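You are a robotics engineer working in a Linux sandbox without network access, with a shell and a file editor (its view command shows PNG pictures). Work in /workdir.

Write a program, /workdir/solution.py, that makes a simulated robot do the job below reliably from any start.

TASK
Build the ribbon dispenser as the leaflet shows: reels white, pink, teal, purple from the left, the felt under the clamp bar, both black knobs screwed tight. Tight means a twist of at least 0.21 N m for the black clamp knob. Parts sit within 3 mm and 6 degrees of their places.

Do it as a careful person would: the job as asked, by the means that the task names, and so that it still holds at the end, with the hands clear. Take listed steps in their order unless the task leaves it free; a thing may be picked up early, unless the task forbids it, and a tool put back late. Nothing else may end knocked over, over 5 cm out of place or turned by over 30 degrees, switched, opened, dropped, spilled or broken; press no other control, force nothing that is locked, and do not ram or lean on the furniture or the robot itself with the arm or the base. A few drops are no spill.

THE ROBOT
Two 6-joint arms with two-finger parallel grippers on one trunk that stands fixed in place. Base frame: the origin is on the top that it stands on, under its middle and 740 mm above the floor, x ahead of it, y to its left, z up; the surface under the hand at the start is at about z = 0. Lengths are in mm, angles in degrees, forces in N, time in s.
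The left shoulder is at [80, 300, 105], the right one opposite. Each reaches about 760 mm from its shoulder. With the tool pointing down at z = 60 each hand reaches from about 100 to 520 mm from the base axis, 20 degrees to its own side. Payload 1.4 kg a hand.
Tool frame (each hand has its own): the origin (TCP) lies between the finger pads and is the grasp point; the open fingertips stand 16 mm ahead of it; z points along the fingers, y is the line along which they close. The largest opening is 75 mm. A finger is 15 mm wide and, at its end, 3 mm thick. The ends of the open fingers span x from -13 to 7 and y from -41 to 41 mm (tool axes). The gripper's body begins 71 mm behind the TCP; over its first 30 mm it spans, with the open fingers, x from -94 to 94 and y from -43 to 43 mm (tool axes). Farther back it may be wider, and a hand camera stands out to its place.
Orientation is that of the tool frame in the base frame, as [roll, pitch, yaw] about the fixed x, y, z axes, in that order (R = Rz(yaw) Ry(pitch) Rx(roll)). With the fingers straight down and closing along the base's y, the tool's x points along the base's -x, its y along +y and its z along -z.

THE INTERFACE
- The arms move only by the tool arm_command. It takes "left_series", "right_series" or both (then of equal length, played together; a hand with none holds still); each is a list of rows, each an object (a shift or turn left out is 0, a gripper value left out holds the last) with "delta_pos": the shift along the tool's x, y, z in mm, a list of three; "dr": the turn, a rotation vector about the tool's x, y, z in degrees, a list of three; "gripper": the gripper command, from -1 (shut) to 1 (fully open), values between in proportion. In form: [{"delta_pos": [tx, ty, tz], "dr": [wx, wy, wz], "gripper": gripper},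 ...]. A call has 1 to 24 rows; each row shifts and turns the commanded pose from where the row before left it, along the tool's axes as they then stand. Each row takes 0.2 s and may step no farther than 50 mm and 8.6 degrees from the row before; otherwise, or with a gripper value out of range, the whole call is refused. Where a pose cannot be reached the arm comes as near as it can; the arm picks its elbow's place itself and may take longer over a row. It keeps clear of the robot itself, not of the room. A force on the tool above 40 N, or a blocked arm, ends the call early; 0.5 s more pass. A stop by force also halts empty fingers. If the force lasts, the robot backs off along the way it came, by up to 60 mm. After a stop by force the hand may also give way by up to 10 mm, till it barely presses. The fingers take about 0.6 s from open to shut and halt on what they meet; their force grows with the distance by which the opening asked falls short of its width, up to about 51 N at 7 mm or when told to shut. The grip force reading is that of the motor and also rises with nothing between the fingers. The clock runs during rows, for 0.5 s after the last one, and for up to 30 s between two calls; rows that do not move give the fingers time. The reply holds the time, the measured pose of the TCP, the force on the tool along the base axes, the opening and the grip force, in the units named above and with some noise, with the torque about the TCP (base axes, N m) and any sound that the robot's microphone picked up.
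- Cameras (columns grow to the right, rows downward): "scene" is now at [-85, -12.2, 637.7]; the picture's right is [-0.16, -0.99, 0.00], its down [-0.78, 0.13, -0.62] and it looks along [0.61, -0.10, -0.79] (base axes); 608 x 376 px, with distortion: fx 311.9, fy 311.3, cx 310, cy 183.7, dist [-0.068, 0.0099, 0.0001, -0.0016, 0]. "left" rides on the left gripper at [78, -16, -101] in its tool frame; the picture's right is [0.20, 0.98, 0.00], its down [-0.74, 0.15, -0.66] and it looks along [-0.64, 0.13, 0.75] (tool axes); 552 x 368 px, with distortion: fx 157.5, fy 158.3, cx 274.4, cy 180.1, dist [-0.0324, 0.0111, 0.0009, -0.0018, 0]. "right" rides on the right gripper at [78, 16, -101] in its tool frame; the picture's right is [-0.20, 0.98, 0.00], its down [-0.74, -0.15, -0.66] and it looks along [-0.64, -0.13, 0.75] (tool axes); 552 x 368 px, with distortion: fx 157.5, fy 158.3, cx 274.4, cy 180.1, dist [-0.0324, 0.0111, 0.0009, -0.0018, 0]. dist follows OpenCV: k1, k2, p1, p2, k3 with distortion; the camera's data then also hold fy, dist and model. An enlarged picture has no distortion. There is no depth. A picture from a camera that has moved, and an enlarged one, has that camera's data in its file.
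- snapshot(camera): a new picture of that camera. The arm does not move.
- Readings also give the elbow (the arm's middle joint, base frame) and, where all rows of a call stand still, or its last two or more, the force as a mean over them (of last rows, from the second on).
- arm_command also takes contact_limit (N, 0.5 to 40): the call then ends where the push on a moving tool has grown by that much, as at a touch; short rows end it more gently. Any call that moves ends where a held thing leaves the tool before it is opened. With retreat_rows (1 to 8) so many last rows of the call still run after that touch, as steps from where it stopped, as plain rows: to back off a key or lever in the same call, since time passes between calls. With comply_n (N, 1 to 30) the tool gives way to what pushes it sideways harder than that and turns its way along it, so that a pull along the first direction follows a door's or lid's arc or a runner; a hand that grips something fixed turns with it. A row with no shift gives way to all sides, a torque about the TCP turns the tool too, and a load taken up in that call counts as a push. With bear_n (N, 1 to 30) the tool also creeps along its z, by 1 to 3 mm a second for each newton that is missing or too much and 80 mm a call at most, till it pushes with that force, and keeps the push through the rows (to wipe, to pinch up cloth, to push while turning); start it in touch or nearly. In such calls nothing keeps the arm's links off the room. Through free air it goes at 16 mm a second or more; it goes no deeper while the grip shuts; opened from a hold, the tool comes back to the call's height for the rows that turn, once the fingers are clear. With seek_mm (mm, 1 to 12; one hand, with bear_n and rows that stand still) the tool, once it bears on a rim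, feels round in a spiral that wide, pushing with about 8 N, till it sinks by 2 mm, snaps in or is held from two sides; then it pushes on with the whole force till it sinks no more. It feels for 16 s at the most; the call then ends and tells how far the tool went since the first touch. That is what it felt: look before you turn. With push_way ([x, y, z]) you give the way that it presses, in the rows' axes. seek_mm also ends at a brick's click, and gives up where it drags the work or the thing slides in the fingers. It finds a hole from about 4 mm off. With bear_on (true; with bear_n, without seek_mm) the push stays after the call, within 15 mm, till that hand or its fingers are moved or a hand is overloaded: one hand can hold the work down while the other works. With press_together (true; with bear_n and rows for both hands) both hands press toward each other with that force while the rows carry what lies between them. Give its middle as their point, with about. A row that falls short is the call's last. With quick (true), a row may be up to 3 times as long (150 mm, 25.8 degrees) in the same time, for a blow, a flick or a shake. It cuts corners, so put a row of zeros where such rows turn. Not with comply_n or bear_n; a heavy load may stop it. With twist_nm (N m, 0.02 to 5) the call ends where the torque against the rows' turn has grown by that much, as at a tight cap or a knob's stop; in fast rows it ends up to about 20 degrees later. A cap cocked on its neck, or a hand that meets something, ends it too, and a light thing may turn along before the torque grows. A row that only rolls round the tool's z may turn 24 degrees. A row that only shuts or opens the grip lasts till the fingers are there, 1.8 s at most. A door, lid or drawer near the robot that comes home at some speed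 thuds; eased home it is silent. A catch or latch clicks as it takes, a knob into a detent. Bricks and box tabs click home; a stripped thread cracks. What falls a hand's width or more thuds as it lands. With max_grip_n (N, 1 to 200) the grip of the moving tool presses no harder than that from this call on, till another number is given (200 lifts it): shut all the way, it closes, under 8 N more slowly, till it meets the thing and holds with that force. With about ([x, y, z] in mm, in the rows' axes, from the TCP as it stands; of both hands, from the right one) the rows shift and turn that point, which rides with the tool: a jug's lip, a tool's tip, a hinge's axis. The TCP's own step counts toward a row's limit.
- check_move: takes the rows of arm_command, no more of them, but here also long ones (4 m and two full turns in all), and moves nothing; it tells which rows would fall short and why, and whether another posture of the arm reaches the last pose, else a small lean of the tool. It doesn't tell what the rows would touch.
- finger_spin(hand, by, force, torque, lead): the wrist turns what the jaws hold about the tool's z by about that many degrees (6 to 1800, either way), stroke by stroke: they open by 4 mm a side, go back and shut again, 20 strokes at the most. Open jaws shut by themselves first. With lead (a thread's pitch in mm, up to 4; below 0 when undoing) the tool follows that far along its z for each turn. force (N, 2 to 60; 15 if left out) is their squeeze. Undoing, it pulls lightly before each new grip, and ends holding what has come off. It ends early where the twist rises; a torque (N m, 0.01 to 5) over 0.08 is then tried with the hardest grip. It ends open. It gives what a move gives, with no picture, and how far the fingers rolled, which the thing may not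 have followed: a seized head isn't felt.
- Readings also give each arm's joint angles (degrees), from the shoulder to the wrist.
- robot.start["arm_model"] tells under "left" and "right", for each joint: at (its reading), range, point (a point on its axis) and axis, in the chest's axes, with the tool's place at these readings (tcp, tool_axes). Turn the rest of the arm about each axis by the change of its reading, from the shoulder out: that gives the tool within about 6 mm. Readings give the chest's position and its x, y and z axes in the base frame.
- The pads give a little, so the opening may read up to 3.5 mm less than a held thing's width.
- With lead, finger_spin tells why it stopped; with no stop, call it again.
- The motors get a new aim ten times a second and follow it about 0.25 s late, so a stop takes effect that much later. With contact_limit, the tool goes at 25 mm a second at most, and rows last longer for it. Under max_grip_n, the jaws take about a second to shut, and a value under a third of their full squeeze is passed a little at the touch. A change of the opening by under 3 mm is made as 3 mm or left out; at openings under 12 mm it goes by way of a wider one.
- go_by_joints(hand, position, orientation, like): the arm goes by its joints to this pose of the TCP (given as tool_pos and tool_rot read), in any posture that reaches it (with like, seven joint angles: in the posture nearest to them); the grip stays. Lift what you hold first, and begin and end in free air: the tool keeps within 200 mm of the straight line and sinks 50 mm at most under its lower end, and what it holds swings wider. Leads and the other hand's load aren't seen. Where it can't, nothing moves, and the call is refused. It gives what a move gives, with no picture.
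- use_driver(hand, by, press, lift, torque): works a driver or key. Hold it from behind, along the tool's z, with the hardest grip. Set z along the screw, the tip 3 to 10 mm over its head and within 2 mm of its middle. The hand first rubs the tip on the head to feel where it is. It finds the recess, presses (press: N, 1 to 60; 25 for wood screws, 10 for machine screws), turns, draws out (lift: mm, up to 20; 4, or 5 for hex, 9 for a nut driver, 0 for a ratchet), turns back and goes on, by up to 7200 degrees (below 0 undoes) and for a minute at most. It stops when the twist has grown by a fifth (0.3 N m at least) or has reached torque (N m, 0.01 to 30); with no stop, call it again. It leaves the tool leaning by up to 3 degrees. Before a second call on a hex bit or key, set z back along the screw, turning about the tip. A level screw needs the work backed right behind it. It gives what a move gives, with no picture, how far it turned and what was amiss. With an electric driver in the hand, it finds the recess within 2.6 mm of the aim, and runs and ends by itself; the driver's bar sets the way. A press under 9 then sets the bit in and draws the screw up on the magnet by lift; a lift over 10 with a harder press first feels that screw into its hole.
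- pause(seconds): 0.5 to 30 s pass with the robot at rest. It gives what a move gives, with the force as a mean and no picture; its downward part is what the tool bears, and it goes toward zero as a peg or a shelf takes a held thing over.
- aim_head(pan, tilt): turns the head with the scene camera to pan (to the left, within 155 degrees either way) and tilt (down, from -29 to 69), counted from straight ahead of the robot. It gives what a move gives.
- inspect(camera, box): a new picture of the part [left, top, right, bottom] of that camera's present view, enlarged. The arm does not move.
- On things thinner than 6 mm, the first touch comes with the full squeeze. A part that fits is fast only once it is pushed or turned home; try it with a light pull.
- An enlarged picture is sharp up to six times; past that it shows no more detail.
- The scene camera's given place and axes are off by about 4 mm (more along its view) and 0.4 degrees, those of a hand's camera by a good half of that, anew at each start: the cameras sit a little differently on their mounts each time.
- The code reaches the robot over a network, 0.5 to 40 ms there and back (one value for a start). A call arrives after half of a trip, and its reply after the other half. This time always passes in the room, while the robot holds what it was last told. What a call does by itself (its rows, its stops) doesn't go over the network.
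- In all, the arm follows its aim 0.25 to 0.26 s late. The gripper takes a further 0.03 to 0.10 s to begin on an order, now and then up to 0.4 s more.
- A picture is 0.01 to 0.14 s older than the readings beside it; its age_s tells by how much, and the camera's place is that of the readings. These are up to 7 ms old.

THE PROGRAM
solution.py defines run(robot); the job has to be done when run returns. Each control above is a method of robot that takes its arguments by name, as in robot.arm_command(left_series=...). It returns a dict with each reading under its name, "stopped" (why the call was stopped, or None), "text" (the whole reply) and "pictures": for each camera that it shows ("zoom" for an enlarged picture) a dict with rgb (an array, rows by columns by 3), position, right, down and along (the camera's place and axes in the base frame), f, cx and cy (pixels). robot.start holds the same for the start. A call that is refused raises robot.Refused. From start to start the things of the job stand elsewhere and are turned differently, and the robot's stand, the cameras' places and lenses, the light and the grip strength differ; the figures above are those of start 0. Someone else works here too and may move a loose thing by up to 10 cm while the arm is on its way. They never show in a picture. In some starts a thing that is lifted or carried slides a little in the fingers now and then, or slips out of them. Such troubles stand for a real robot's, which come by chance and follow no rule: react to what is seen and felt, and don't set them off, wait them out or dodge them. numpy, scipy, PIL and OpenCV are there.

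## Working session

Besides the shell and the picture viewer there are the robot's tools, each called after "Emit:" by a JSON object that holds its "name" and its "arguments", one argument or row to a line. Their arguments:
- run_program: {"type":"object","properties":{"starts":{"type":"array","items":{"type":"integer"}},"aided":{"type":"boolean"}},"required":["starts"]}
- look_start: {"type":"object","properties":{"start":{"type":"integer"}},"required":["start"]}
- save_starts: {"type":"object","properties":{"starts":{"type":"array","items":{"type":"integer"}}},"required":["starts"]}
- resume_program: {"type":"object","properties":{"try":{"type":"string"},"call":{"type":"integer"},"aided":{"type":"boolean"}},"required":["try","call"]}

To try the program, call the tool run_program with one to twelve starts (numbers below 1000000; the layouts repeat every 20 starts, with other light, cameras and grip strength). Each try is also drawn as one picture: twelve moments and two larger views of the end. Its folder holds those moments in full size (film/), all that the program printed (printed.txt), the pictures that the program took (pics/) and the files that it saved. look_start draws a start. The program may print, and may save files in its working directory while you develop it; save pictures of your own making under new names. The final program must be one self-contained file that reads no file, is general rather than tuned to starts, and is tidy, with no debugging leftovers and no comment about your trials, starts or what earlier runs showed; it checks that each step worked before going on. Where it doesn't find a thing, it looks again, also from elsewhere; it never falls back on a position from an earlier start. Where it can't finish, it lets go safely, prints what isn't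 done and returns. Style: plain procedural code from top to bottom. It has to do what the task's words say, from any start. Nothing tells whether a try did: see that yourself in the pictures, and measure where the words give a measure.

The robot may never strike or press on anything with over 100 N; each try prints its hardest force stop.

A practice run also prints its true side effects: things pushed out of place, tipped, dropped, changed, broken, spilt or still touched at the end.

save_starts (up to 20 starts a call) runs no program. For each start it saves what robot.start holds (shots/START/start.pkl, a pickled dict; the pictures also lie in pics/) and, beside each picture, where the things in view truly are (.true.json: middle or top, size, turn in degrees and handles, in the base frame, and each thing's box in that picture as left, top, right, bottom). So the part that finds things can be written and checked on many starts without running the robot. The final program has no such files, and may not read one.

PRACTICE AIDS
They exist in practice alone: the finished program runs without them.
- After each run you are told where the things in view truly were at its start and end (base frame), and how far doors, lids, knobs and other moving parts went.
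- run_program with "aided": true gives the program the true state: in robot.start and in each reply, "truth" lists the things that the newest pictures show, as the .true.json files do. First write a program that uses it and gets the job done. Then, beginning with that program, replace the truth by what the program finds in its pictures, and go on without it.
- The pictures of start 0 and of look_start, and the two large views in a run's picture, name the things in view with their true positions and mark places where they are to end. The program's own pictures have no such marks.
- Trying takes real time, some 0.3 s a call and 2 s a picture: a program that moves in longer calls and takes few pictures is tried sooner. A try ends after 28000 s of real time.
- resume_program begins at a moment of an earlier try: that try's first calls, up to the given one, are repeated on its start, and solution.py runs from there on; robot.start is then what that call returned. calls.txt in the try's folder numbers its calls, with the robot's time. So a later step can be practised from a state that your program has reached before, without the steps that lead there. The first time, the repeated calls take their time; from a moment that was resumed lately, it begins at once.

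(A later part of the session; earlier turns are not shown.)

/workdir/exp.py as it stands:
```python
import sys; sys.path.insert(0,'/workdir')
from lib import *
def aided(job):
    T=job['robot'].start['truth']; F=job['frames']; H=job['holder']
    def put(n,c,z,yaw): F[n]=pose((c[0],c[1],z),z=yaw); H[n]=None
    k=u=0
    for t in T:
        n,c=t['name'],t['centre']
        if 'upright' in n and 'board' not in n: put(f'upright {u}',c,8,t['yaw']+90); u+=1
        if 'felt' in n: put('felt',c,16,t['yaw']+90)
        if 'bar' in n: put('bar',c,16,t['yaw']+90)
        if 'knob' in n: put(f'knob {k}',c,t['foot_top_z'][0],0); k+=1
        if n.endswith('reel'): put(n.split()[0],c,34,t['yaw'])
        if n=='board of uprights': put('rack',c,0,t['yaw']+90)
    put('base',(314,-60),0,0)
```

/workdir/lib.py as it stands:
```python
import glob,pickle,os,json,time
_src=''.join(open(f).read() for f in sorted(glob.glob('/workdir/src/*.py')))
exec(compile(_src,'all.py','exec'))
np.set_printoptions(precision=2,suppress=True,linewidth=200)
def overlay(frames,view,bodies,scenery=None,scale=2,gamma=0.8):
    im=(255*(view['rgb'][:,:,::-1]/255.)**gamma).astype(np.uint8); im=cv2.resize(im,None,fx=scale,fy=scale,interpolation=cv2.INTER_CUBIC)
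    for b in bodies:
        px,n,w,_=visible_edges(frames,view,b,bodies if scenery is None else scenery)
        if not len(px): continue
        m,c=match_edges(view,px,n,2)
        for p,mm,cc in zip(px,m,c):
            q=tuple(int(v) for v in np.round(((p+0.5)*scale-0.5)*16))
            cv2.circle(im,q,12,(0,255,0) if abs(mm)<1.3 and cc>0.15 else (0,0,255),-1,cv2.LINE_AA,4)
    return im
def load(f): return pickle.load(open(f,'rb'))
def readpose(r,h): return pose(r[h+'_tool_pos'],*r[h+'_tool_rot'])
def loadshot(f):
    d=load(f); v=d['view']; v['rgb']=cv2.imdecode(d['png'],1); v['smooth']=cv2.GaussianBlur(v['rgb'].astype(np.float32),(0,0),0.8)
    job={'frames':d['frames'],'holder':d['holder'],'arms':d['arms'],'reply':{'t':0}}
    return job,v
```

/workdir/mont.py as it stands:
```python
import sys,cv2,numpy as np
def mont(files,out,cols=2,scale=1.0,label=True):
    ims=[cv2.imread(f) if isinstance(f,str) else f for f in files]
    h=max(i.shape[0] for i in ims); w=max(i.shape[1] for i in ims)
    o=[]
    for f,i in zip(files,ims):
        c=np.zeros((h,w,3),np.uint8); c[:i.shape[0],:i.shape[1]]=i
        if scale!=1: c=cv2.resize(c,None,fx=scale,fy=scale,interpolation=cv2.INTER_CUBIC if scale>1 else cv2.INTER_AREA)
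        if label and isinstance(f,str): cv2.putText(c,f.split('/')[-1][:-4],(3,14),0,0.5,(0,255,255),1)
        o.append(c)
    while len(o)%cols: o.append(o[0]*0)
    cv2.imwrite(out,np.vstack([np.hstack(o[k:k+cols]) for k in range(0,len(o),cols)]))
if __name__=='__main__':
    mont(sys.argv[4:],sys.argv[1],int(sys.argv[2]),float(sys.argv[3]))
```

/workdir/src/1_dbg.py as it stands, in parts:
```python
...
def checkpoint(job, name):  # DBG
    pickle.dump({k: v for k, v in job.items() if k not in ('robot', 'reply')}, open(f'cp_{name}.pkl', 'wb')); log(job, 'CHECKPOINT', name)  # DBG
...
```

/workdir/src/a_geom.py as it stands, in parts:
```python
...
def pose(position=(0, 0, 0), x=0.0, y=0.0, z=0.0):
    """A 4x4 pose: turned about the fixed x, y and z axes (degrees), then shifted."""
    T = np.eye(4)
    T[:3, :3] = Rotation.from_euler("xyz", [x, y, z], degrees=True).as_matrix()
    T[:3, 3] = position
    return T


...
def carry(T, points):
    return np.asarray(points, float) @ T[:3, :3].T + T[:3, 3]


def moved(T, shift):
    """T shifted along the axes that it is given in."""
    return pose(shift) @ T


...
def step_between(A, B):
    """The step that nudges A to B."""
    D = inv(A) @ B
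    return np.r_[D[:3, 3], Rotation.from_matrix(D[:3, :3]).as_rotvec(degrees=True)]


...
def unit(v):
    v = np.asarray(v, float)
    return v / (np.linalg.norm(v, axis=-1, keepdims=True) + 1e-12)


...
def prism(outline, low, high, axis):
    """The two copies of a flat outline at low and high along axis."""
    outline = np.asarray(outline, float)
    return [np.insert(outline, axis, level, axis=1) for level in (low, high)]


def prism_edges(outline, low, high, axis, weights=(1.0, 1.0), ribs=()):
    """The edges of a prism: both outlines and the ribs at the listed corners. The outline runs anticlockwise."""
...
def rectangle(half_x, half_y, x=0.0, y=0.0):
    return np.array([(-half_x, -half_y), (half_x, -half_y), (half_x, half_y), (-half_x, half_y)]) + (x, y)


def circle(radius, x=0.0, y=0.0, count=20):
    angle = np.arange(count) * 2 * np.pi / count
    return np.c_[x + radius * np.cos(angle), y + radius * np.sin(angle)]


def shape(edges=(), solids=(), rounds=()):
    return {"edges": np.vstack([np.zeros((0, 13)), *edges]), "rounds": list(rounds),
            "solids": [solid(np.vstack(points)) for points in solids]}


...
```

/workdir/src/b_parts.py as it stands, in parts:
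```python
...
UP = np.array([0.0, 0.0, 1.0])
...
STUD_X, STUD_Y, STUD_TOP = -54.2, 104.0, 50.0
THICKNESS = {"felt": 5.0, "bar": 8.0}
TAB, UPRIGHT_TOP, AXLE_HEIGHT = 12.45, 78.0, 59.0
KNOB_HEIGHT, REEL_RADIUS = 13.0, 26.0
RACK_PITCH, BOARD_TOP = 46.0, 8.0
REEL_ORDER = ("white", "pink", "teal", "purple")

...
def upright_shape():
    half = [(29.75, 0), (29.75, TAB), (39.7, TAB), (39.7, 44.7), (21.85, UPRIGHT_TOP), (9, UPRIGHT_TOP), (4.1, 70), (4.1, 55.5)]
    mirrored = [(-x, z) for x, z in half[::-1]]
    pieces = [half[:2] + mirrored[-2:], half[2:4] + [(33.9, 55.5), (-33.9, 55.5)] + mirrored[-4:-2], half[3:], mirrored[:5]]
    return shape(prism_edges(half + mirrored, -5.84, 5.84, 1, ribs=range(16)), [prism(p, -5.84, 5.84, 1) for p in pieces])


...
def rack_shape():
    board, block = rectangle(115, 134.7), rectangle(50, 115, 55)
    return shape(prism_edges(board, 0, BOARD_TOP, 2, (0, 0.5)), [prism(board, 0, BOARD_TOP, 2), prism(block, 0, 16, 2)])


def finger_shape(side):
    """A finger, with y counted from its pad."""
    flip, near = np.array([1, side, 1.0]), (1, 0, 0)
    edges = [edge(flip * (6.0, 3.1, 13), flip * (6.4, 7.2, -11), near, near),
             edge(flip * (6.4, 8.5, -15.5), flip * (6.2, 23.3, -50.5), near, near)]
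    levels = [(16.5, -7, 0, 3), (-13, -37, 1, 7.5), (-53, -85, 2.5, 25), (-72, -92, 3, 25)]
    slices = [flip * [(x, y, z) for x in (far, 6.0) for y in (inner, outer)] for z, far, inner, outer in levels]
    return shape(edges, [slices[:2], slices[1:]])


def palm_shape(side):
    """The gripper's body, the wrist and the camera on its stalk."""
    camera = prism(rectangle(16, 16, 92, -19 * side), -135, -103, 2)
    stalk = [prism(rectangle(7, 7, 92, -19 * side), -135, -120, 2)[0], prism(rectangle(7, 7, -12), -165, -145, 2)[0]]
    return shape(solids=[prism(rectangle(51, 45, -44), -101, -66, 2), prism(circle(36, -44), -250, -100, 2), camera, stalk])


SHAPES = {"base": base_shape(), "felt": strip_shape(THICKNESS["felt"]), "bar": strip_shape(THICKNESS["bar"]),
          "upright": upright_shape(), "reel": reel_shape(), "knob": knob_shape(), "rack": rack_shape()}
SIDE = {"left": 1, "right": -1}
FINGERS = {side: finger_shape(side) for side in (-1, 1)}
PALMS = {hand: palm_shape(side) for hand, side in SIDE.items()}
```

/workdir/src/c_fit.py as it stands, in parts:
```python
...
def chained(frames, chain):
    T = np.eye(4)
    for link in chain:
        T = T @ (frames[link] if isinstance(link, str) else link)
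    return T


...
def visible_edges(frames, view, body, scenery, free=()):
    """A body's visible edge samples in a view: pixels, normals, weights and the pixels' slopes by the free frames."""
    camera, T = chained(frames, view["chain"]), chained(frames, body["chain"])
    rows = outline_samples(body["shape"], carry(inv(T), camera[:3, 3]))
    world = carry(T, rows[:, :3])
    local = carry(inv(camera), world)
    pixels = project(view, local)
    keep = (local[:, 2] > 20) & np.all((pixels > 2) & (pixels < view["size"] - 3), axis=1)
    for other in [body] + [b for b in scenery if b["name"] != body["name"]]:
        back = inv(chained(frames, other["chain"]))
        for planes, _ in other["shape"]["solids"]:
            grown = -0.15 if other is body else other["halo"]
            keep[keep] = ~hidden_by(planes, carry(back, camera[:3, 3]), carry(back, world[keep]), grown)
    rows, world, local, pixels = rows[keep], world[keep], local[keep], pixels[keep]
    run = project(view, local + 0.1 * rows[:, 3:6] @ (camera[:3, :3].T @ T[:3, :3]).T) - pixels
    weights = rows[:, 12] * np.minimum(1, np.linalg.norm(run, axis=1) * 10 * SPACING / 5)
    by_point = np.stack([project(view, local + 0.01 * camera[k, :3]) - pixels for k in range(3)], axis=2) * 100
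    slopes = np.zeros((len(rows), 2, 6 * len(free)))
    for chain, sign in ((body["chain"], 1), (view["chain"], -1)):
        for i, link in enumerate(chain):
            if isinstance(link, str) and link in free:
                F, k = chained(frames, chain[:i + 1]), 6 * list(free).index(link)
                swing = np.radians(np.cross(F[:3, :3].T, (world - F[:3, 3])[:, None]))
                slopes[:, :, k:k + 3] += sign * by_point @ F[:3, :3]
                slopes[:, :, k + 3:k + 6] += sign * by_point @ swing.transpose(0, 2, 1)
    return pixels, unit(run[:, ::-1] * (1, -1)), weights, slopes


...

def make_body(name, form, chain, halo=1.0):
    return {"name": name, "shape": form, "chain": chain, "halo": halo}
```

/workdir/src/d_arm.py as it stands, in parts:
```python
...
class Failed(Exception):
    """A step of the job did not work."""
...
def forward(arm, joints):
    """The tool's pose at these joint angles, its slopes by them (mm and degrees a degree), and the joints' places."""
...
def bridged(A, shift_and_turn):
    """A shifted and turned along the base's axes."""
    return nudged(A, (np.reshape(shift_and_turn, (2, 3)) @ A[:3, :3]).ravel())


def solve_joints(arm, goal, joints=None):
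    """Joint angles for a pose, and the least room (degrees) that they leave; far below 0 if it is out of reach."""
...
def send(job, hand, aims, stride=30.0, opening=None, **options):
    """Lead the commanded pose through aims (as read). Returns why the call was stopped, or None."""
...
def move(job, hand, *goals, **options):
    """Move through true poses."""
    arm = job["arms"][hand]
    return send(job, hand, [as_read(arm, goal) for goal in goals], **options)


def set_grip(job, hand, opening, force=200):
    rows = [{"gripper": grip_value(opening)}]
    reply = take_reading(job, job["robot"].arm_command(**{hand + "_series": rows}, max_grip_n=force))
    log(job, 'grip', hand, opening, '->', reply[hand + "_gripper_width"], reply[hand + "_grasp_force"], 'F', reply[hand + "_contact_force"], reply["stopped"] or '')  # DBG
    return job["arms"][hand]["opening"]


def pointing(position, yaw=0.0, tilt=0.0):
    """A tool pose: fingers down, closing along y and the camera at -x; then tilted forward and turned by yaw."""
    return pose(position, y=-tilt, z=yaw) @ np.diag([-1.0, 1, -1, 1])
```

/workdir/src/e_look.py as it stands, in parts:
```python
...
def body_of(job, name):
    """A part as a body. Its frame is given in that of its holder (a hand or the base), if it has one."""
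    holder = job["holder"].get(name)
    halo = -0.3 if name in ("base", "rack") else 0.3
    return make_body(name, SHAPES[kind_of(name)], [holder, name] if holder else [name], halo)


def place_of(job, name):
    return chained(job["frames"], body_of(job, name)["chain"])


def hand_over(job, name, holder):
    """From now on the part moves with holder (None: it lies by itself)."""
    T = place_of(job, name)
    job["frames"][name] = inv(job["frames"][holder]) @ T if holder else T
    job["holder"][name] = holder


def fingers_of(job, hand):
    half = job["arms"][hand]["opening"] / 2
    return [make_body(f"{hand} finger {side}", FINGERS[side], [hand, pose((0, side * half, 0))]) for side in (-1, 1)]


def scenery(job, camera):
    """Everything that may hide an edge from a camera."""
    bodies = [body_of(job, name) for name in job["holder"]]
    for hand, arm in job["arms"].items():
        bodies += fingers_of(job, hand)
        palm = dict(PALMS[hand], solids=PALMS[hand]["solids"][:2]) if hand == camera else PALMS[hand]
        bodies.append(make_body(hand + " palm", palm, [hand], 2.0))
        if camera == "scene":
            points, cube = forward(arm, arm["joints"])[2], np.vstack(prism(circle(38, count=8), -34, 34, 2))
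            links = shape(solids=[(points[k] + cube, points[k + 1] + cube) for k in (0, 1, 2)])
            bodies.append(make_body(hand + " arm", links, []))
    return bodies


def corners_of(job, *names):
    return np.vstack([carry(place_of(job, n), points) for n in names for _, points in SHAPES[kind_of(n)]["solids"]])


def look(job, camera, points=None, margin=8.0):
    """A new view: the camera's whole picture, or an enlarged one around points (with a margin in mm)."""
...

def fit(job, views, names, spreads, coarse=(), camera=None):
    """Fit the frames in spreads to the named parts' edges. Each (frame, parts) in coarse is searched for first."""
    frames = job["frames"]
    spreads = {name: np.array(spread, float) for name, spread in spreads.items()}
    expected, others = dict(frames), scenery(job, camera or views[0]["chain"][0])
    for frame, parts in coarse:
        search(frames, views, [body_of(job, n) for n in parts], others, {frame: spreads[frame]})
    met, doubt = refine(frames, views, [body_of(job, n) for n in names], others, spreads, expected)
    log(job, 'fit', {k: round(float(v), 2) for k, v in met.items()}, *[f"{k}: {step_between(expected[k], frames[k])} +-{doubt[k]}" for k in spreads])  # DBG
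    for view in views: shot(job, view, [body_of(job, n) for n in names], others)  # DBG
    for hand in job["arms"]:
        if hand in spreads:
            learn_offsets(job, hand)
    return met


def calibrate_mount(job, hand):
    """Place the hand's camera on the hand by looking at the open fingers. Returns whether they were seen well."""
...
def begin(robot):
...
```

View /tmp/a.png

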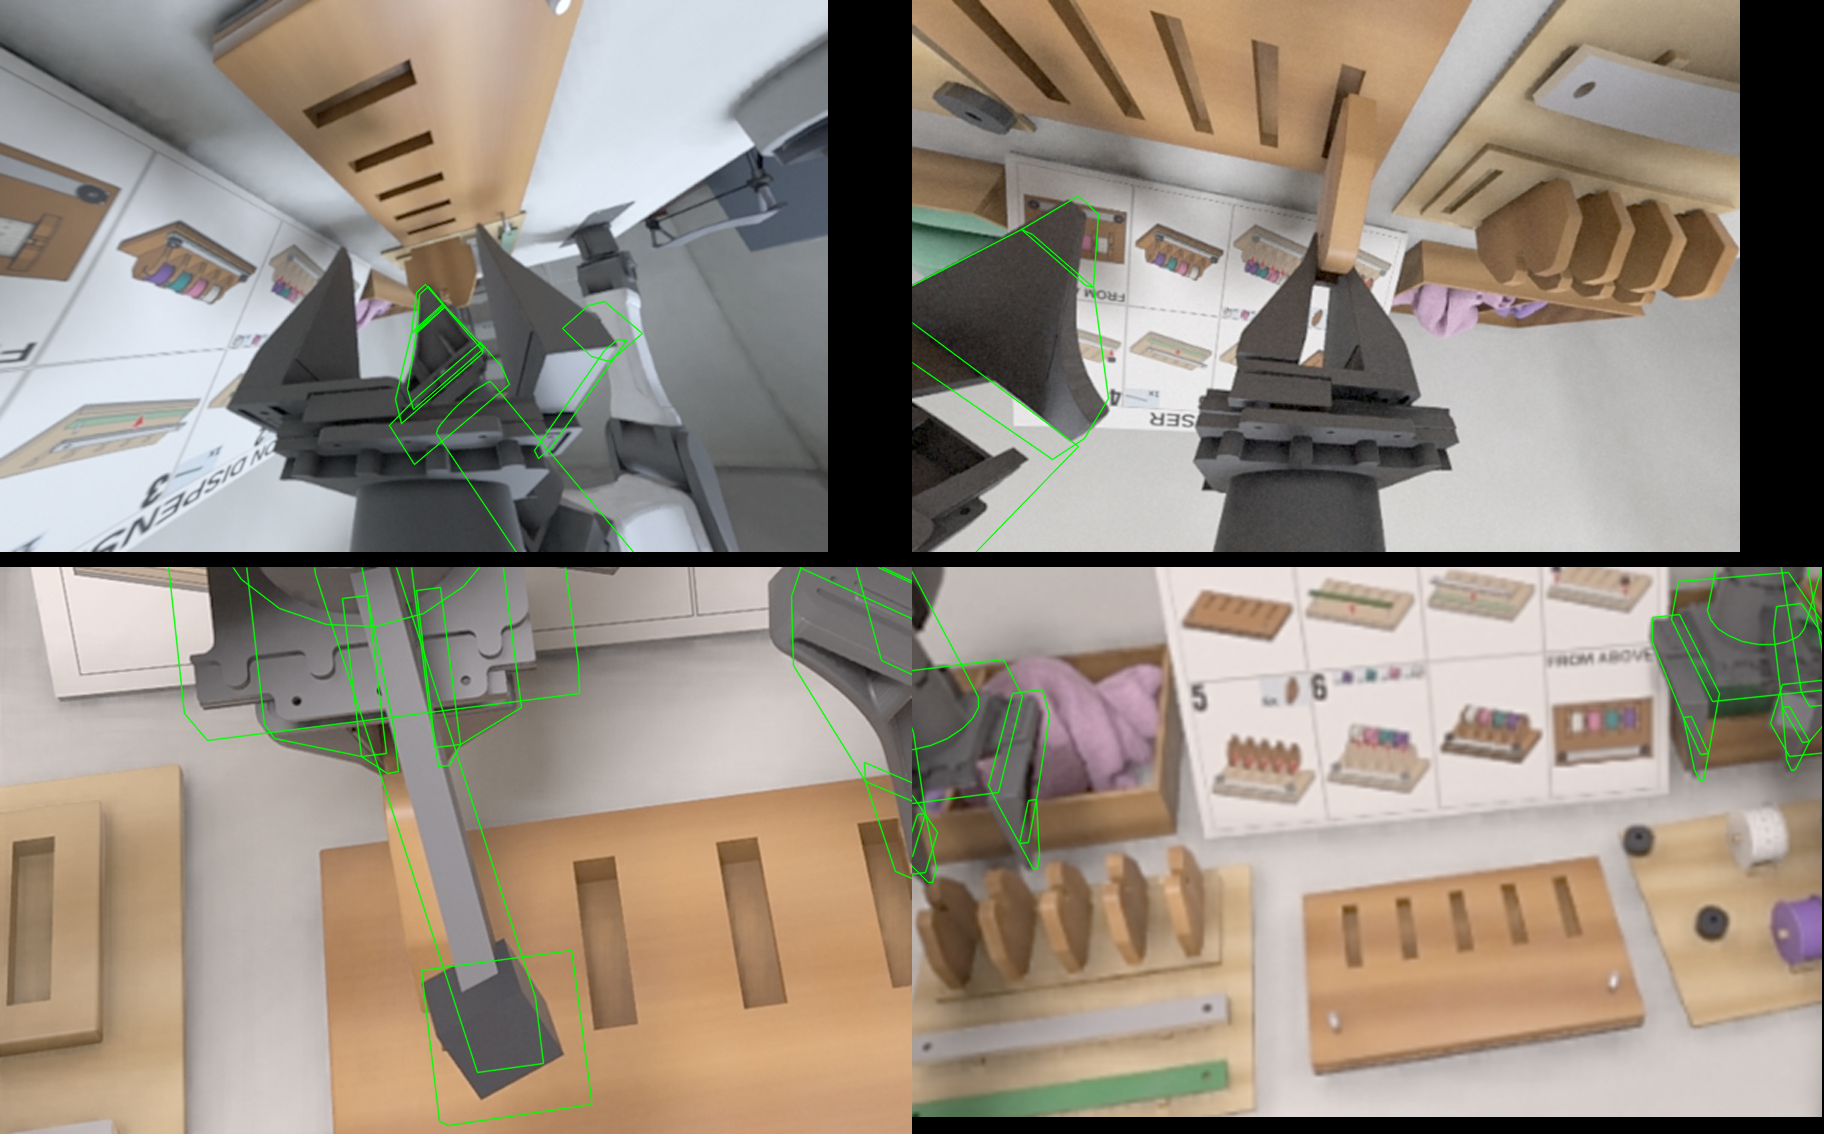

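```bash
cd /workdir; python3 - <<'E'
s=open('src/b_parts.py').read()
s=s.replace("TAB, UPRIGHT_TOP, AXLE_HEIGHT = 12.45, 78.0, 59.0","TAB, UPRIGHT_TOP, AXLE_HEIGHT = 12.0, 78.0, 59.0")
s=s.replace("(29.75, TAB), (39.7, TAB)","(29.75, 12.45), (39.7, 12.45)")
s=s.replace("camera = prism(rectangle(16, 16, 92, -19 * side), -135, -103, 2)","camera = prism(rectangle(17, 15, 87, -18 * side), -128, -98, 2)")
s=s.replace("""def finger_shape""","""def tray_shape():
    board = rectangle(100, 125)
    return shape(prism_edges(board, 0, BOARD_TOP, 2, (0, 0.5)), [prism(board, 0, BOARD_TOP, 2)])


def finger_shape""")
s=s.replace(""""rack": rack_shape()}""",""""rack": rack_shape(),
          "tray": tray_shape()}""")
s=s.replace("""SIDE = {""","""STUDS_AND_BACKDROP = shape(solids=[*(prism(circle(3, STUD_X, y, 4), 0, STUD_TOP, 2) for y in (-STUD_Y, STUD_Y)),
                                   prism([(155, 0), (500, 0), (500, 270), (350, 270)], -220, 220, 1),
                                   prism(rectangle(150, 600, 330), 0, 75, 2)])
SIDE = {""")
open('src/b_parts.py','w').write(s)
s=open('src/e_look.py').read()
s=s.replace('name in ("base", "rack")','name in BOARDS')
open('src/e_look.py','w').write(s)
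s=open('src/b_parts.py').read()
s=s.replace('REEL_ORDER = (','BOARDS = ("base", "rack", "tray")\nREEL_ORDER = (')
open('src/b_parts.py','w').write(s)
s=open('exp.py').read()
s=s.replace("    put('base'","        if n=='board of reels': put('tray',c,0,t['yaw']+90)\n    put('base'")
open('exp.py','w').write(s)
E
cat > src/f_route.py <<'E'
# ---------------------------------------------------------------- keeping clear

def solids_of(frames, bodies):
    """The bodies' convex solids in the robot's frame: planes, corners and bounding box."""
    found = []
    for body in bodies:
        T = chained(frames, body["chain"])
        for planes, points in body["shape"]["solids"]:
            points = carry(T, points)
            found.append((planes @ inv(T), points, points.min(axis=0), points.max(axis=0)))
    return found


def obstacles(job, hand, without=()):
    names = [name for name, holder in job["holder"].items() if holder != hand and name not in without]
    bodies = [body_of(job, name) for name in names]
    if "base" in names:
        bodies.append(make_body("backdrop", STUDS_AND_BACKDROP, ["base"]))
    return solids_of(job["frames"], bodies)


def clearance(job, hand, poses, others, opening=None, floor=True):
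    """The least distance (counted up to 30 mm) of the hand and its load at these poses from the other solids."""
    load = [body_of(job, name) for name, holder in job["holder"].items() if holder == hand]
    bodies = fingers_of(job, hand, opening) + [make_body("palm", PALMS[hand], [hand])] + load
    least = 30.0
    for T in poses:
        for planes, points, low, high in solids_of({**job["frames"], hand: T}, bodies):
            least = min(least, low[2]) if floor else least
            for other_planes, other_points, other_low, other_high in others:
                apart = max(np.max(low - other_high), np.max(other_low - high))
                if apart < least:
                    apart = max(apart, np.max((other_points @ planes[:, :3].T).min(axis=0) + planes[:, 3]),
                                np.max((points @ other_planes[:, :3].T).min(axis=0) + other_planes[:, 3]))
                    least = min(least, apart)
    return least


def least_room(arm, poses):
    """The least room that the joints have left at these poses."""
    joints, rooms = None, []
    for T in poses:
        joints, room = solve_joints(arm, T, joints)
        rooms.append(room)
        if room < -50:
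            break
    return min(rooms)


def stations(A, B, stride=25.0):
    whole = gap(A, B)
    count = int(max(np.linalg.norm(whole[:3]) / stride, np.linalg.norm(whole[3:]) / 12)) + 1
    return [bridged(A, whole * k / count) for k in range(count + 1)]


def lifted(arm, T, height, tilt):
    """T raised to height, with the fingers tilted away from the shoulder by so many degrees more."""
    outward = unit((T[:3, 3] - arm["point"][0]) * (1, 1, 0))
    return bridged(T, np.r_[0, 0, max(0, height - T[2, 3]), tilt * np.cross(outward, UP)])


def travel(job, hand, goal, opening=None):
    """Go up, across and down to goal, on the lowest way that is clear of everything."""
    arm, start, others = job["arms"][hand], job["frames"][hand], obstacles(job, hand)
    best = None
    for height in min(start[2, 3], goal[2, 3]) + np.arange(0, 150, 15):
        for tilt in (0, 12, 25):
            way = stations(lifted(arm, start, height, tilt), lifted(arm, goal, height, tilt))
            room = least_room(arm, way)
            clear = clearance(job, hand, way, others, max(opening or 0, arm["opening"]))
            merit = min(clear, 14) + 0.5 * min(room, 3) - 0.01 * height - 0.01 * tilt
            if best is None or merit > best[0]:
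                best = merit, way, clear, room
            if room >= 3:
                break
        if best[2] >= 14 and best[3] >= 3:
            break
    _, way, clear, room = best
    log(job, 'travel', hand, 'z', round(way[0][2, 3]), round(way[-1][2, 3]), 'clear', round(clear, 1), 'room', round(room, 1))  # DBG
    straight_up, over = lifted(arm, start, way[0][2, 3], 0), lifted(arm, goal, way[-1][2, 3], 0)
    first = bridged(start, gap(start, straight_up) * min(1, 25 / max(1, straight_up[2, 3] - start[2, 3])))
    if move(job, hand, first, way[0], way[0], way[-1], goal, opening=opening):
        raise Failed(f"the {hand} arm was stopped on its way")


def reach(job, hand, goal, tolerance=1.0, stride=8.0, tries=3):
    """Go straight to a goal nearby, and make up for what the arm trails."""
    arm = job["arms"][hand]
    for _ in range(tries):
        if send(job, hand, [bridged(arm["aim"], gap(job["frames"][hand], goal))], stride):
            raise Failed(f"the {hand} hand met something")
        if np.linalg.norm(gap(job["frames"][hand], goal)[:3]) < tolerance:
            break


def park(job, hand):
    travel(job, hand, pointing((200, 440 * SIDE[hand], 150), 0, 12))


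E
python3 - <<'E'
s=open('/workdir/src/e_look.py').read()
s=s.replace('''def fingers_of(job, hand):
    half = job["arms"][hand]["opening"] / 2''','''def fingers_of(job, hand, opening=None):
    half = (opening or job["arms"][hand]["opening"]) / 2''')
open('/workdir/src/e_look.py','w').write(s)
E
cat > src/g_handle.py <<'E'
# ---------------------------------------------------------------- picking and placing

ROUGH, FINE = (6, 6, 6, 2.5, 2.5, 2.5), (2, 2, 2, 0.5, 0.5, 0.5)
IN_HAND, SETTLED = (2, 1, 2, 1, 2, 1), (0.7, 0.3, 0.7, 0.3, 0.7, 0.3)
LYING = (2, 2, 0.3, 0.3, 0.3, 1.0)


def standing(job):
    return [name for name, holder in job["holder"].items() if holder not in SIDE]


def place_hand(job, hand):
    """Find the hand's true pose from all that its camera sees."""
    return fit(job, [look(job, hand)], standing(job), {hand: ROUGH}, [(hand, standing(job))])


def take(job, hand, name, grip, opening, force):
    frames = job["frames"]
    travel(job, hand, moved(place_of(job, name) @ grip, (0, 0, 50)), opening)
    place_hand(job, hand)
    for height in (25, 0):
        fit(job, [look(job, hand, corners_of(job, name), 15)], standing(job), {hand: FINE, name: LYING}, [(name, [name])])
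        reach(job, hand, moved(place_of(job, name) @ grip, (0, 0, height)), 1.2)
    fit(job, [look(job, hand, corners_of(job, name), 15)], standing(job), {hand: FINE, name: LYING})
    log(job, 'GRIP', step_between(place_of(job, name) @ grip, frames[hand]))  # DBG
    set_grip(job, hand, 0, force)
    hand_over(job, name, hand)
    reach(job, hand, moved(frames[hand], (0, 0, 30)), tries=1)
    fit(job, [look(job, hand, corners_of(job, name))], [name], {name: IN_HAND}, [(name, [name])])
    log(job, 'HELD', step_between(inv(grip), frames[name]))  # DBG


def ease_in(job, hand, name, seat, entry, depth, probes, tolerance, watch):
    """Bring the held part down to seat: line it up above the entry, then slide it on the rim till it goes in."""
    arm, frames = job["arms"][hand], job["frames"]
    push, before = 0.0, None
    for _ in range(24):
        watch()
        miss = inv(frames["base"] @ seat) @ place_of(job, name)
        height, off = miss[2, 3], np.abs(carry(miss, probes) - probes)[:, :2].max()
        log(job, 'MISS', step_between(np.eye(4), miss), round(off, 2), round(push, 1))  # DBG
        if height < depth:
            return True
        if before is not None:
            push = max(0, push + height - before) if height < entry + 1 else 0
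        if height > entry + 1:
            wanted = entry - 3 if off < tolerance and height < entry + 7 else entry + 4
        else:
            wanted = max(height - np.clip(11 - push, 0, 6), -3)
        step = gap(frames[hand], moved(frames["base"] @ seat, (0, 0, wanted)) @ inv(frames[name]))
        if height < entry - 3:
            step *= (0.5, 0.5, 1, 0.5, 0.5, 0.5)
        send(job, hand, [bridged(arm["aim"], step)], 3)
        before = wanted
    return False
E
cat > solution.py <<'E'
import sys; sys.path.insert(0,'/workdir')
from exp import *
def run(robot):
    job=begin(robot); aided(job); F=job['frames']
    for h,s in SIDE.items():
        move(job,h,pointing((380,s*296,145),0,5),pointing((220,s*300,140),0,5))
        calibrate_mount(job,h)
    v=look(job,'scene',corners_of(job,'base'))
    fit(job,[v],['base'],{'scene':[4,4,4,.4,.4,.4]},[('scene',['base'])])
    h='left'; arm=job['arms'][h]
    for name,z,tip,force in (('felt',24,-1,15),('bar',29,1,30)):
        seat=pose((STUD_X,0,z))
        grip=pointing((0,25,16+tip),-90,5)
        take(job,h,name,grip,42,force)
        travel(job,h,moved(F['base']@seat,(0,0,STUD_TOP-z+14))@inv(F[name]))
        place_hand(job,h)
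        checkpoint(job,name)
        holes=np.array([(0,y,0) for y in (-STUD_Y,STUD_Y)])
        def watch():
            vs=[look(job,h),look(job,h,carry(F['base']@seat,[(x,y,zz) for x in (-15,30) for y in (60,120) for zz in (0,40)])),look(job,'scene',carry(F['base']@seat,[(x,y,zz) for x in (-15,30) for y in (-120,-30) for zz in (0,40)]))]
            fit(job,vs,['base',name],{h:FINE,name:SETTLED},[(h,['base'])],camera='scene')
        if not ease_in(job,h,name,seat,STUD_TOP-z,2.2,holes,0.9,watch): return
        set_grip(job,h,40); hand_over(job,name,'base')
        reach(job,h,moved(F[h],(0,0,45)),tries=1)
        fit(job,[look(job,h)],['base',name],{h:FINE,name:(1,1,1.5,.3,.3,.5)})
        log(job,'FINAL',step_between(seat,F[name]))
    park(job,h)
    checkpoint(job,'strips')
E
```

```text
(no output)
```

Emit:
{"name": "run_program", "arguments": {
  "starts": [0],
  "aided": true
}}

```text
start 0: the program ran to its end; ended at 57 s after 115 calls; force stops 0; side effects: trim felt is still touched; picture: runs/012_start0/film.png
truly, at the start (base frame, mm): wooden upright middle [385.0, 336.0, 47.0], turned -90.0 degrees; wooden upright middle [385.0, 290.0, 47.0], turned -90.0 degrees; wooden upright middle [386.0, 244.0, 47.0], turned -90.0 degrees; wooden upright middle [386.0, 198.0, 47.0], turned -90.0 degrees; wooden upright middle [386.0, 152.0, 47.0], turned -90.0 degrees; white lace reel middle [383.0, -320.0, 34.0], turned 2.0 degrees; pink ribbon reel middle [287.0, -414.0, 34.0], turned 2.0 degrees; teal ribbon reel middle [387.0, -410.0, 34.0], turned 2.0 degrees; purple ribbon reel middle [283.0, -324.0, 34.0], turned 2.0 degrees; green felt strip middle [241.0, 244.0, 19.0], turned -90.0 degrees; silver clamp bar middle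 [296.0, 244.0, 20.0], turned -90.0 degrees; black clamp knob middle [314.0, -262.0, 15.0], turned -170.0 degrees; black clamp knob middle [408.0, -225.0, 15.0], turned -130.0 degrees; board of uprights middle [331.0, 244.0, 8.0], turned -90.0 degrees; board of reels middle [334.0, -342.0, 7.0], turned -88.0 degrees; small pink lace top middle [602.0, 277.0, 31.0], its own corners (two of the hem, then the upper outer ends) [[618.0, 350.0, 10.0], [666.0, 185.0, 2.0], [597.0, 252.0, 1.0], [583.0, 273.0, 1.0]], the middle of its top edge [662.0, 247.0, 2.0], 15% lying open
truly, at the end (base frame, mm): wooden upright middle [386.0, 244.0, 47.0], turned -90.0 degrees; wooden upright middle [386.0, 198.0, 47.0], turned -90.0 degrees; wooden upright middle [386.0, 152.0, 47.0], turned -90.0 degrees; white lace reel middle [383.0, -320.0, 34.0], turned 2.0 degrees; pink ribbon reel middle [287.0, -414.0, 34.0], turned 2.0 degrees; teal ribbon reel middle [387.0, -410.0, 34.0], turned 2.0 degrees; purple ribbon reel middle [283.0, -324.0, 34.0], turned 2.0 degrees; green felt strip middle [258.0, -61.0, 46.0], turned -88.0 degrees; silver clamp bar middle [296.0, 244.0, 20.0], turned -90.0 degrees; black clamp knob middle [314.0, -262.0, 15.0], turned -170.0 degrees; black clamp knob middle [408.0, -225.0, 15.0], turned -130.0 degrees; dispenser base middle [315.0, -60.0, 25.0], turned -90.0 degrees; board of reels middle [334.0, -342.0, 7.0], turned -88.0 degrees; board of uprights middle [331.0, 244.0, 8.0], turned -90.0 degrees; dispenser leaflet middle [571.0, -64.0, 133.0], turned -92.0 degrees; green shorts middle [596.0, -388.0, 37.0], its own corners (two of the hem, then the upper outer ends) [[558.0, -364.0, 1.0], [577.0, -450.0, 2.0], [627.0, -412.0, 2.0], [642.0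, -363.0, 1.0]], the middle of its top edge [688.0, -382.0, 6.0], 24% lying open
```

```bash
cd /workdir; d=$(ls -d runs/* | tail -1); echo $d; grep -E "travel|GRIP|HELD|MISS|FINAL|CHECK|grip" $d/log.txt | cut -c1-160
```

```text
runs/012_start0
   4.5 travel left z 140 81 clear 30.0 room 10.1
  14.9 GRIP [-0.27  0.86 -0.56 -0.23 -0.02 -0.07]
  17.5 grip left 0 -> 21.7 13.6 F [0.7, 0.0, 0.4] 
  18.9 HELD [ 0.14 -0.28  1.54 -0.2  -1.29 -0.43]
  18.9 travel left z 87 87 clear 20.2 room 14.8
  22.8 CHECKPOINT felt
  22.8 MISS [ 1.42  4.99 38.35  0.66 -0.52  0.13] 5.0 0.0
  25.3 MISS [ 1.22  1.62 29.84  0.98  0.59 -0.94] 2.94 0.0
  26.6 MISS [-0.9   0.1  24.08  0.94  0.77  0.06] 0.99 0
  28.3 MISS [-0.58  0.48 22.05  0.05  0.06 -0.17] 0.88 0
  30.1 MISS [-1.05  0.28 19.55  0.27  0.13 -1.02] 2.9 4.0
  31.6 MISS [-0.82  0.26 19.12  0.06  0.22 -1.16] 2.91 7.5
  33.0 MISS [-0.77  0.2  19.15  0.13  0.28 -1.11] 2.78 10.6
  34.3 MISS [-0.77  0.13 19.09  0.2   0.39 -1.04] 2.65 11.0
  35.6 MISS [-0.67  0.09 18.79  0.17  0.18 -1.01] 2.5 11.0
  37.0 MISS [-0.78  0.06 18.92  0.27  0.19 -0.93] 2.48 10.7
  38.3 MISS [-0.89  0.05 18.99  0.33  0.27 -0.86] 2.45 11.1
  39.7 MISS [-0.89  0.17 18.87  0.11 -0.13 -0.92] 2.56 11.2
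  41.0 MISS [-0.86  0.1  18.7   0.15  0.14 -0.87] 2.44 11.1
  42.3 MISS [-1.15  0.22 19.09  0.1   0.05 -0.87] 2.72 10.9
  43.7 MISS [-1.09 -0.02 18.69  0.32  0.13 -0.64] 2.25 11.4
  45.0 MISS [-1.13 -0.03 18.65  0.25  0.28 -0.65] 2.32 11.0
  46.3 MISS [-1.2  -0.04 18.67  0.16  0.25 -0.66] 2.39 11.0
  47.6 MISS [-1.23 -0.09 18.63  0.23  0.34 -0.58] 2.29 11.0
  48.9 MISS [-1.25 -0.16 18.54  0.35  0.42 -0.48] 2.13 11.0
  50.3 MISS [-1.28 -0.06 18.52  0.09  0.32 -0.61] 2.37 10.9
  51.6 MISS [-1.32  0.   18.52  0.18  0.34 -0.53] 2.29 11.0
  53.0 MISS [-1.29 -0.18 18.36  0.29  0.43 -0.43] 2.08 11.0
  54.3 MISS [-1.35 -0.17 18.39  0.26  0.61 -0.44] 2.15 10.8
  55.6 MISS [-1.37 -0.14 18.38  0.18  0.5  -0.46] 2.21 11.0
```

```bash
cd /workdir; d=runs/012_start0; grep -E "fit|shot" $d/log.txt | sed -n '14,36p' | cut -c1-230; ls $d/o | grep -c jpg; python3 mont.py /tmp/a.png 3 1.1 $d/o/{014,015,016,017,018,019,065,066,067}.jpg
```

```text
  18.9    shot 8
  22.8 fit {'upright 0': 0.0, 'upright 1': 0.0, 'upright 2': 0.0, 'upright 3': 0.0, 'upright 4': 0.0, 'white': 0.0, 'pink': 0.0, 'teal': 0.0, 'purple': 0.0, 'bar': 0.0, 'knob 0': 0.23, 'knob 1': 0.0, 'rack': 0.0, 'tray': 0.02, 'ba
  22.8    shot 9
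  22.8 fit {'base': 0.96, 'felt': 0.35} left: [ 1.16 -0.64  0.63  0.01  0.07 -0.01] +-[0.63 1.18 1.74 0.5  0.45 0.38] felt: [-0.08  0.02 -0.09  0.01 -0.    0.01] +-[0.67 0.3  0.69 0.29 0.69 0.28]
  22.8    shot 10
  22.8    shot 11
  22.8    shot 12
  25.3 fit {'base': 1.0, 'felt': 0.98} left: [-0.07  1.25 -0.24  0.19  0.56  0.72] +-[0.58 1.15 1.68 0.48 0.43 0.35] felt: [ 0.15 -0.    0.03  0.2   0.29 -0.28] +-[0.67 0.3  0.69 0.29 0.65 0.27]
  25.3    shot 13
  25.3    shot 14
  25.3    shot 15
  26.6 fit {'base': 1.0, 'felt': 0.98} left: [-0.09 -0.56  0.62  0.12  0.1   0.07] +-[0.59 1.13 1.68 0.48 0.43 0.34] felt: [-0.07 -0.   -0.07  0.03  0.2  -0.03] +-[0.67 0.3  0.69 0.29 0.64 0.27]
  26.6    shot 16
  26.6    shot 17
  26.6    shot 18
  28.3 fit {'base': 1.0, 'felt': 1.0} left: [0.14 0.27 0.11 0.1  0.19 0.21] +-[0.57 1.12 1.7  0.48 0.44 0.34] felt: [ 0.03  0.   -0.02  0.07  0.17 -0.08] +-[0.67 0.3  0.69 0.29 0.64 0.27]
  28.3    shot 19
  28.3    shot 20
  28.3    shot 21
  30.1 fit {'base': 0.99, 'felt': 0.85} left: [-0.4   0.36 -0.11  0.14  0.31  0.55] +-[0.6  1.12 1.71 0.48 0.44 0.34] felt: [ 0.04 -0.01  0.02  0.11  0.19 -0.21] +-[0.67 0.3  0.69 0.29 0.65 0.27]
  30.1    shot 22
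  30.1    shot 23
  30.1    shot 24
81
```

View /tmp/a.png

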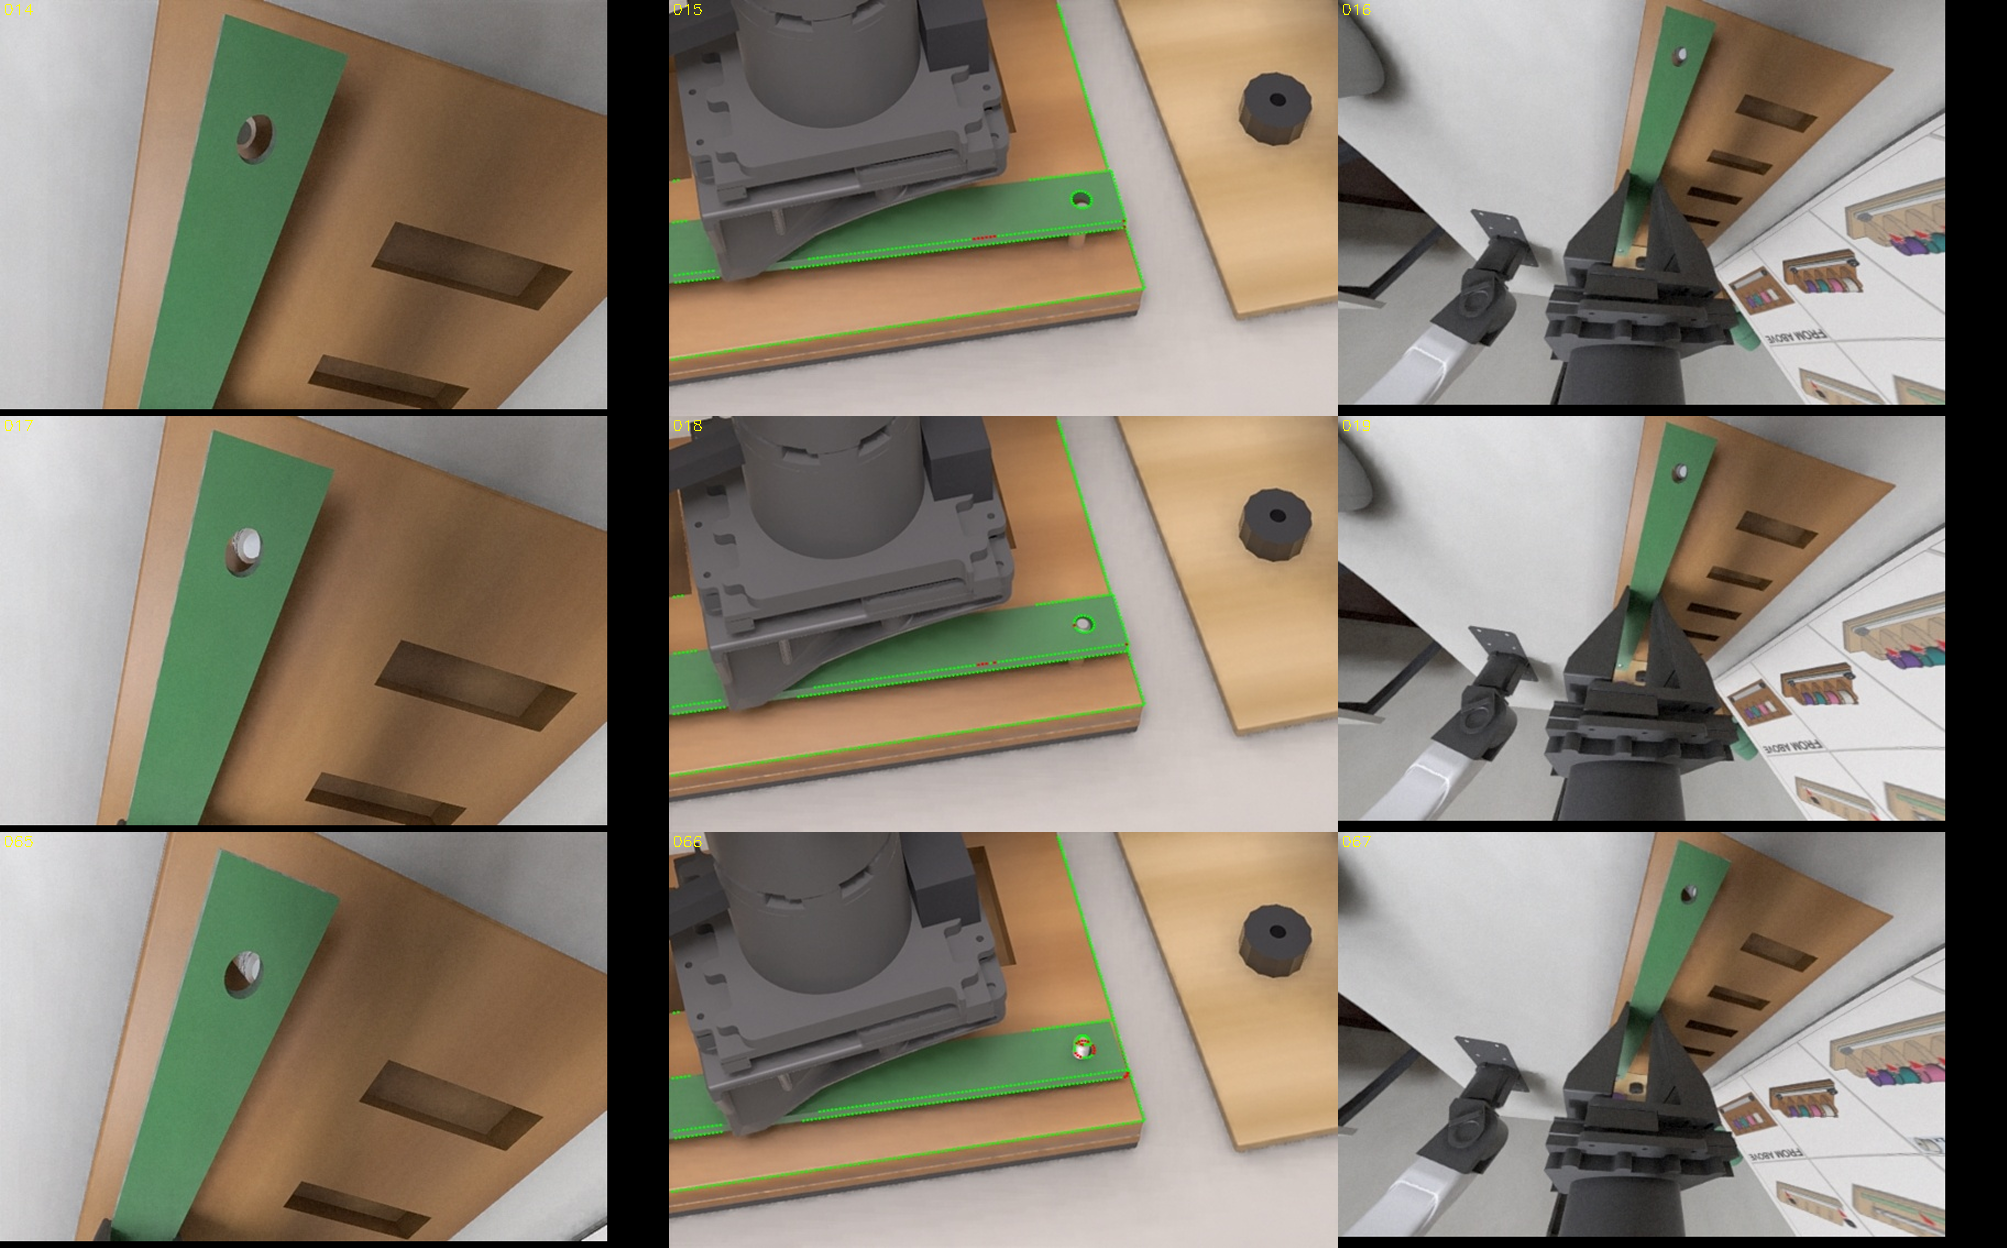

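```bash
cd /workdir; python3 - <<'E'
s=open('src/e_look.py').read()
a=s.index('def scenery'); b=s.index('def corners_of')
s=s[:a]+'''def scenery(job):
    """Everything that may hide an edge from a camera."""
    bodies = [body_of(job, name) for name in job["holder"]]
    for hand, arm in job["arms"].items():
        points, cube = forward(arm, arm["joints"])[2], np.vstack(prism(circle(38, count=8), -34, 34, 2))
        links = shape(solids=[(points[k] + cube, points[k + 1] + cube) for k in (0, 1, 2)])
        bodies += fingers_of(job, hand) + [make_body("palm", PALM, [hand], 2.0), make_body("arm", links, [], 1.0, hand),
                                           make_body("camera", CAMERAS[hand], [hand], 1.0, hand)]
    return bodies


'''+s[b:]
s=s.replace('coarse=(), camera=None','coarse=()').replace('scenery(job, camera or views[0]["chain"][0])','scenery(job)')
open('src/e_look.py','w').write(s)
s=open('src/c_fit.py').read()
s=s.replace('''def make_body(name, form, chain, halo=1.0):
    return {"name": name, "shape": form, "chain": chain, "halo": halo}''','''def make_body(name, form, chain, halo=1.0, spares=None):
    """A body hides what lies behind it or within its halo, except from the camera that it spares."""
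    return {"name": name, "shape": form, "chain": chain, "halo": halo, "spares": spares}''')
s=s.replace('''[b for b in scenery if b["name"] != body["name"]]:
''','''[b for b in scenery if b["name"] != body["name"] and b["spares"] != view["chain"][0]]:
        if not keep.any():
            break
''')
open('src/c_fit.py','w').write(s)
s=open('src/b_parts.py').read()
a=s.index('def palm_shape'); b=s.index('SHAPES =')
s=s[:a]+'''def camera_shape(side):
    """The hand's camera on its stalk."""
    stalk = [prism(rectangle(7, 7, 90, -18 * side), -130, -120, 2)[0], prism(rectangle(7, 7, -12), -165, -145, 2)[0]]
    return shape(solids=[prism(rectangle(17, 15, 87, -18 * side), -128, -98, 2), stalk])


'''+s[b:]
s=s.replace('PALMS = {hand: palm_shape(side) for hand, side in SIDE.items()}','''PALM = shape(solids=[prism(rectangle(51, 45, -44), -101, -66, 2), prism(circle(36, -44, count=12), -250, -100, 2)])
CAMERAS = {hand: camera_shape(side) for hand, side in SIDE.items()}''')
open('src/b_parts.py','w').write(s)
s=open('src/f_route.py').read()
s=s.replace('''    bodies = fingers_of(job, hand, opening) + [make_body("palm", PALMS[hand], [hand])] + load''','''    bodies = fingers_of(job, hand, opening) + [make_body("", form, [hand]) for form in (PALM, CAMERAS[hand])] + load''')
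open('src/f_route.py','w').write(s)
s=open('solution.py').read()
s=s.replace(",camera='scene'","").replace("vs=[look(job,h),look(job,h,carry(F['base']@seat,[(x,y,zz) for x in (-15,30) for y in (60,120) for zz in (0,40)]))","vs=[look(job,h,carry(F['base']@seat,[(x,y,zz) for x in (-25,110) for y in (0,120) for zz in (0,40)]))")
open('solution.py','w').write(s)
E
cat > show.sh <<'E'
#!/bin/bash
# usage: show.sh pattern [dir]
d=${2:-$(ls -d /workdir/runs/* | tail -1)}; echo $d; grep -E "$1" $d/log.txt | cut -c1-${W:-150}
E
chmod +x show.sh
```

```text
(no output)
```

Emit:
{"name": "run_program", "arguments": {
  "starts": [0],
  "aided": true
}}

```text
start 0: the program ran to its end; ended at 56 s after 90 calls; force stops 0; side effects: trim felt is still touched; picture: runs/013_start0/film.png
truly, at the start (base frame, mm): wooden upright middle [385.0, 336.0, 47.0], turned -90.0 degrees; wooden upright middle [385.0, 290.0, 47.0], turned -90.0 degrees; wooden upright middle [386.0, 244.0, 47.0], turned -90.0 degrees; wooden upright middle [386.0, 198.0, 47.0], turned -90.0 degrees; wooden upright middle [386.0, 152.0, 47.0], turned -90.0 degrees; white lace reel middle [383.0, -320.0, 34.0], turned 2.0 degrees; pink ribbon reel middle [287.0, -414.0, 34.0], turned 2.0 degrees; teal ribbon reel middle [387.0, -410.0, 34.0], turned 2.0 degrees; purple ribbon reel middle [283.0, -324.0, 34.0], turned 2.0 degrees; green felt strip middle [241.0, 244.0, 19.0], turned -90.0 degrees; silver clamp bar middle [296.0, 244.0, 20.0], turned -90.0 degrees; black clamp knob middle [314.0, -262.0, 15.0], turned -170.0 degrees; black clamp knob middle [408.0, -225.0, 15.0], turned -130.0 degrees; board of uprights middle [331.0, 244.0, 8.0], turned -90.0 degrees;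 board of reels middle [334.0, -342.0, 7.0], turned -88.0 degrees; small pink lace top middle [602.0, 277.0, 31.0], its own corners (two of the hem, then the upper outer ends) [[618.0, 350.0, 10.0], [666.0, 185.0, 2.0], [597.0, 252.0, 1.0], [583.0, 273.0, 1.0]], the middle of its top edge [662.0, 247.0, 2.0], 15% lying open
truly, at the end (base frame, mm): wooden upright middle [386.0, 198.0, 47.0], turned -90.0 degrees; wooden upright middle [386.0, 152.0, 47.0], turned -90.0 degrees; white lace reel middle [383.0, -320.0, 34.0], turned 2.0 degrees; pink ribbon reel middle [287.0, -414.0, 34.0], turned 2.0 degrees; teal ribbon reel middle [387.0, -410.0, 34.0], turned 2.0 degrees; purple ribbon reel middle [283.0, -324.0, 34.0], turned 2.0 degrees; green felt strip middle [260.0, -60.0, 33.0], turned -90.0 degrees; silver clamp bar middle [296.0, 244.0, 20.0], turned -90.0 degrees; black clamp knob middle [314.0, -262.0, 15.0], turned -170.0 degrees; black clamp knob middle [408.0, -225.0, 15.0], turned -130.0 degrees; dispenser base middle [314.0, -60.0, 25.0], turned -90.0 degrees; board of reels middle [334.0, -342.0, 7.0], turned -88.0 degrees; board of uprights middle [331.0, 244.0, 8.0], turned -90.0 degrees; dispenser leaflet middle [571.0, -64.0, 133.0], turned -92.0 degrees; green shorts middle [596.0, -388.0, 37.0], its own corners (two of the hem, then the upper outer ends) [[558.0, -364.0, 1.0], [577.0, -450.0, 2.0], [627.0, -412.0, 2.0], [642.0, -363.0, 1.0]], the middle of its top edge [688.0, -382.0, 6.0], 24% lying open
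```

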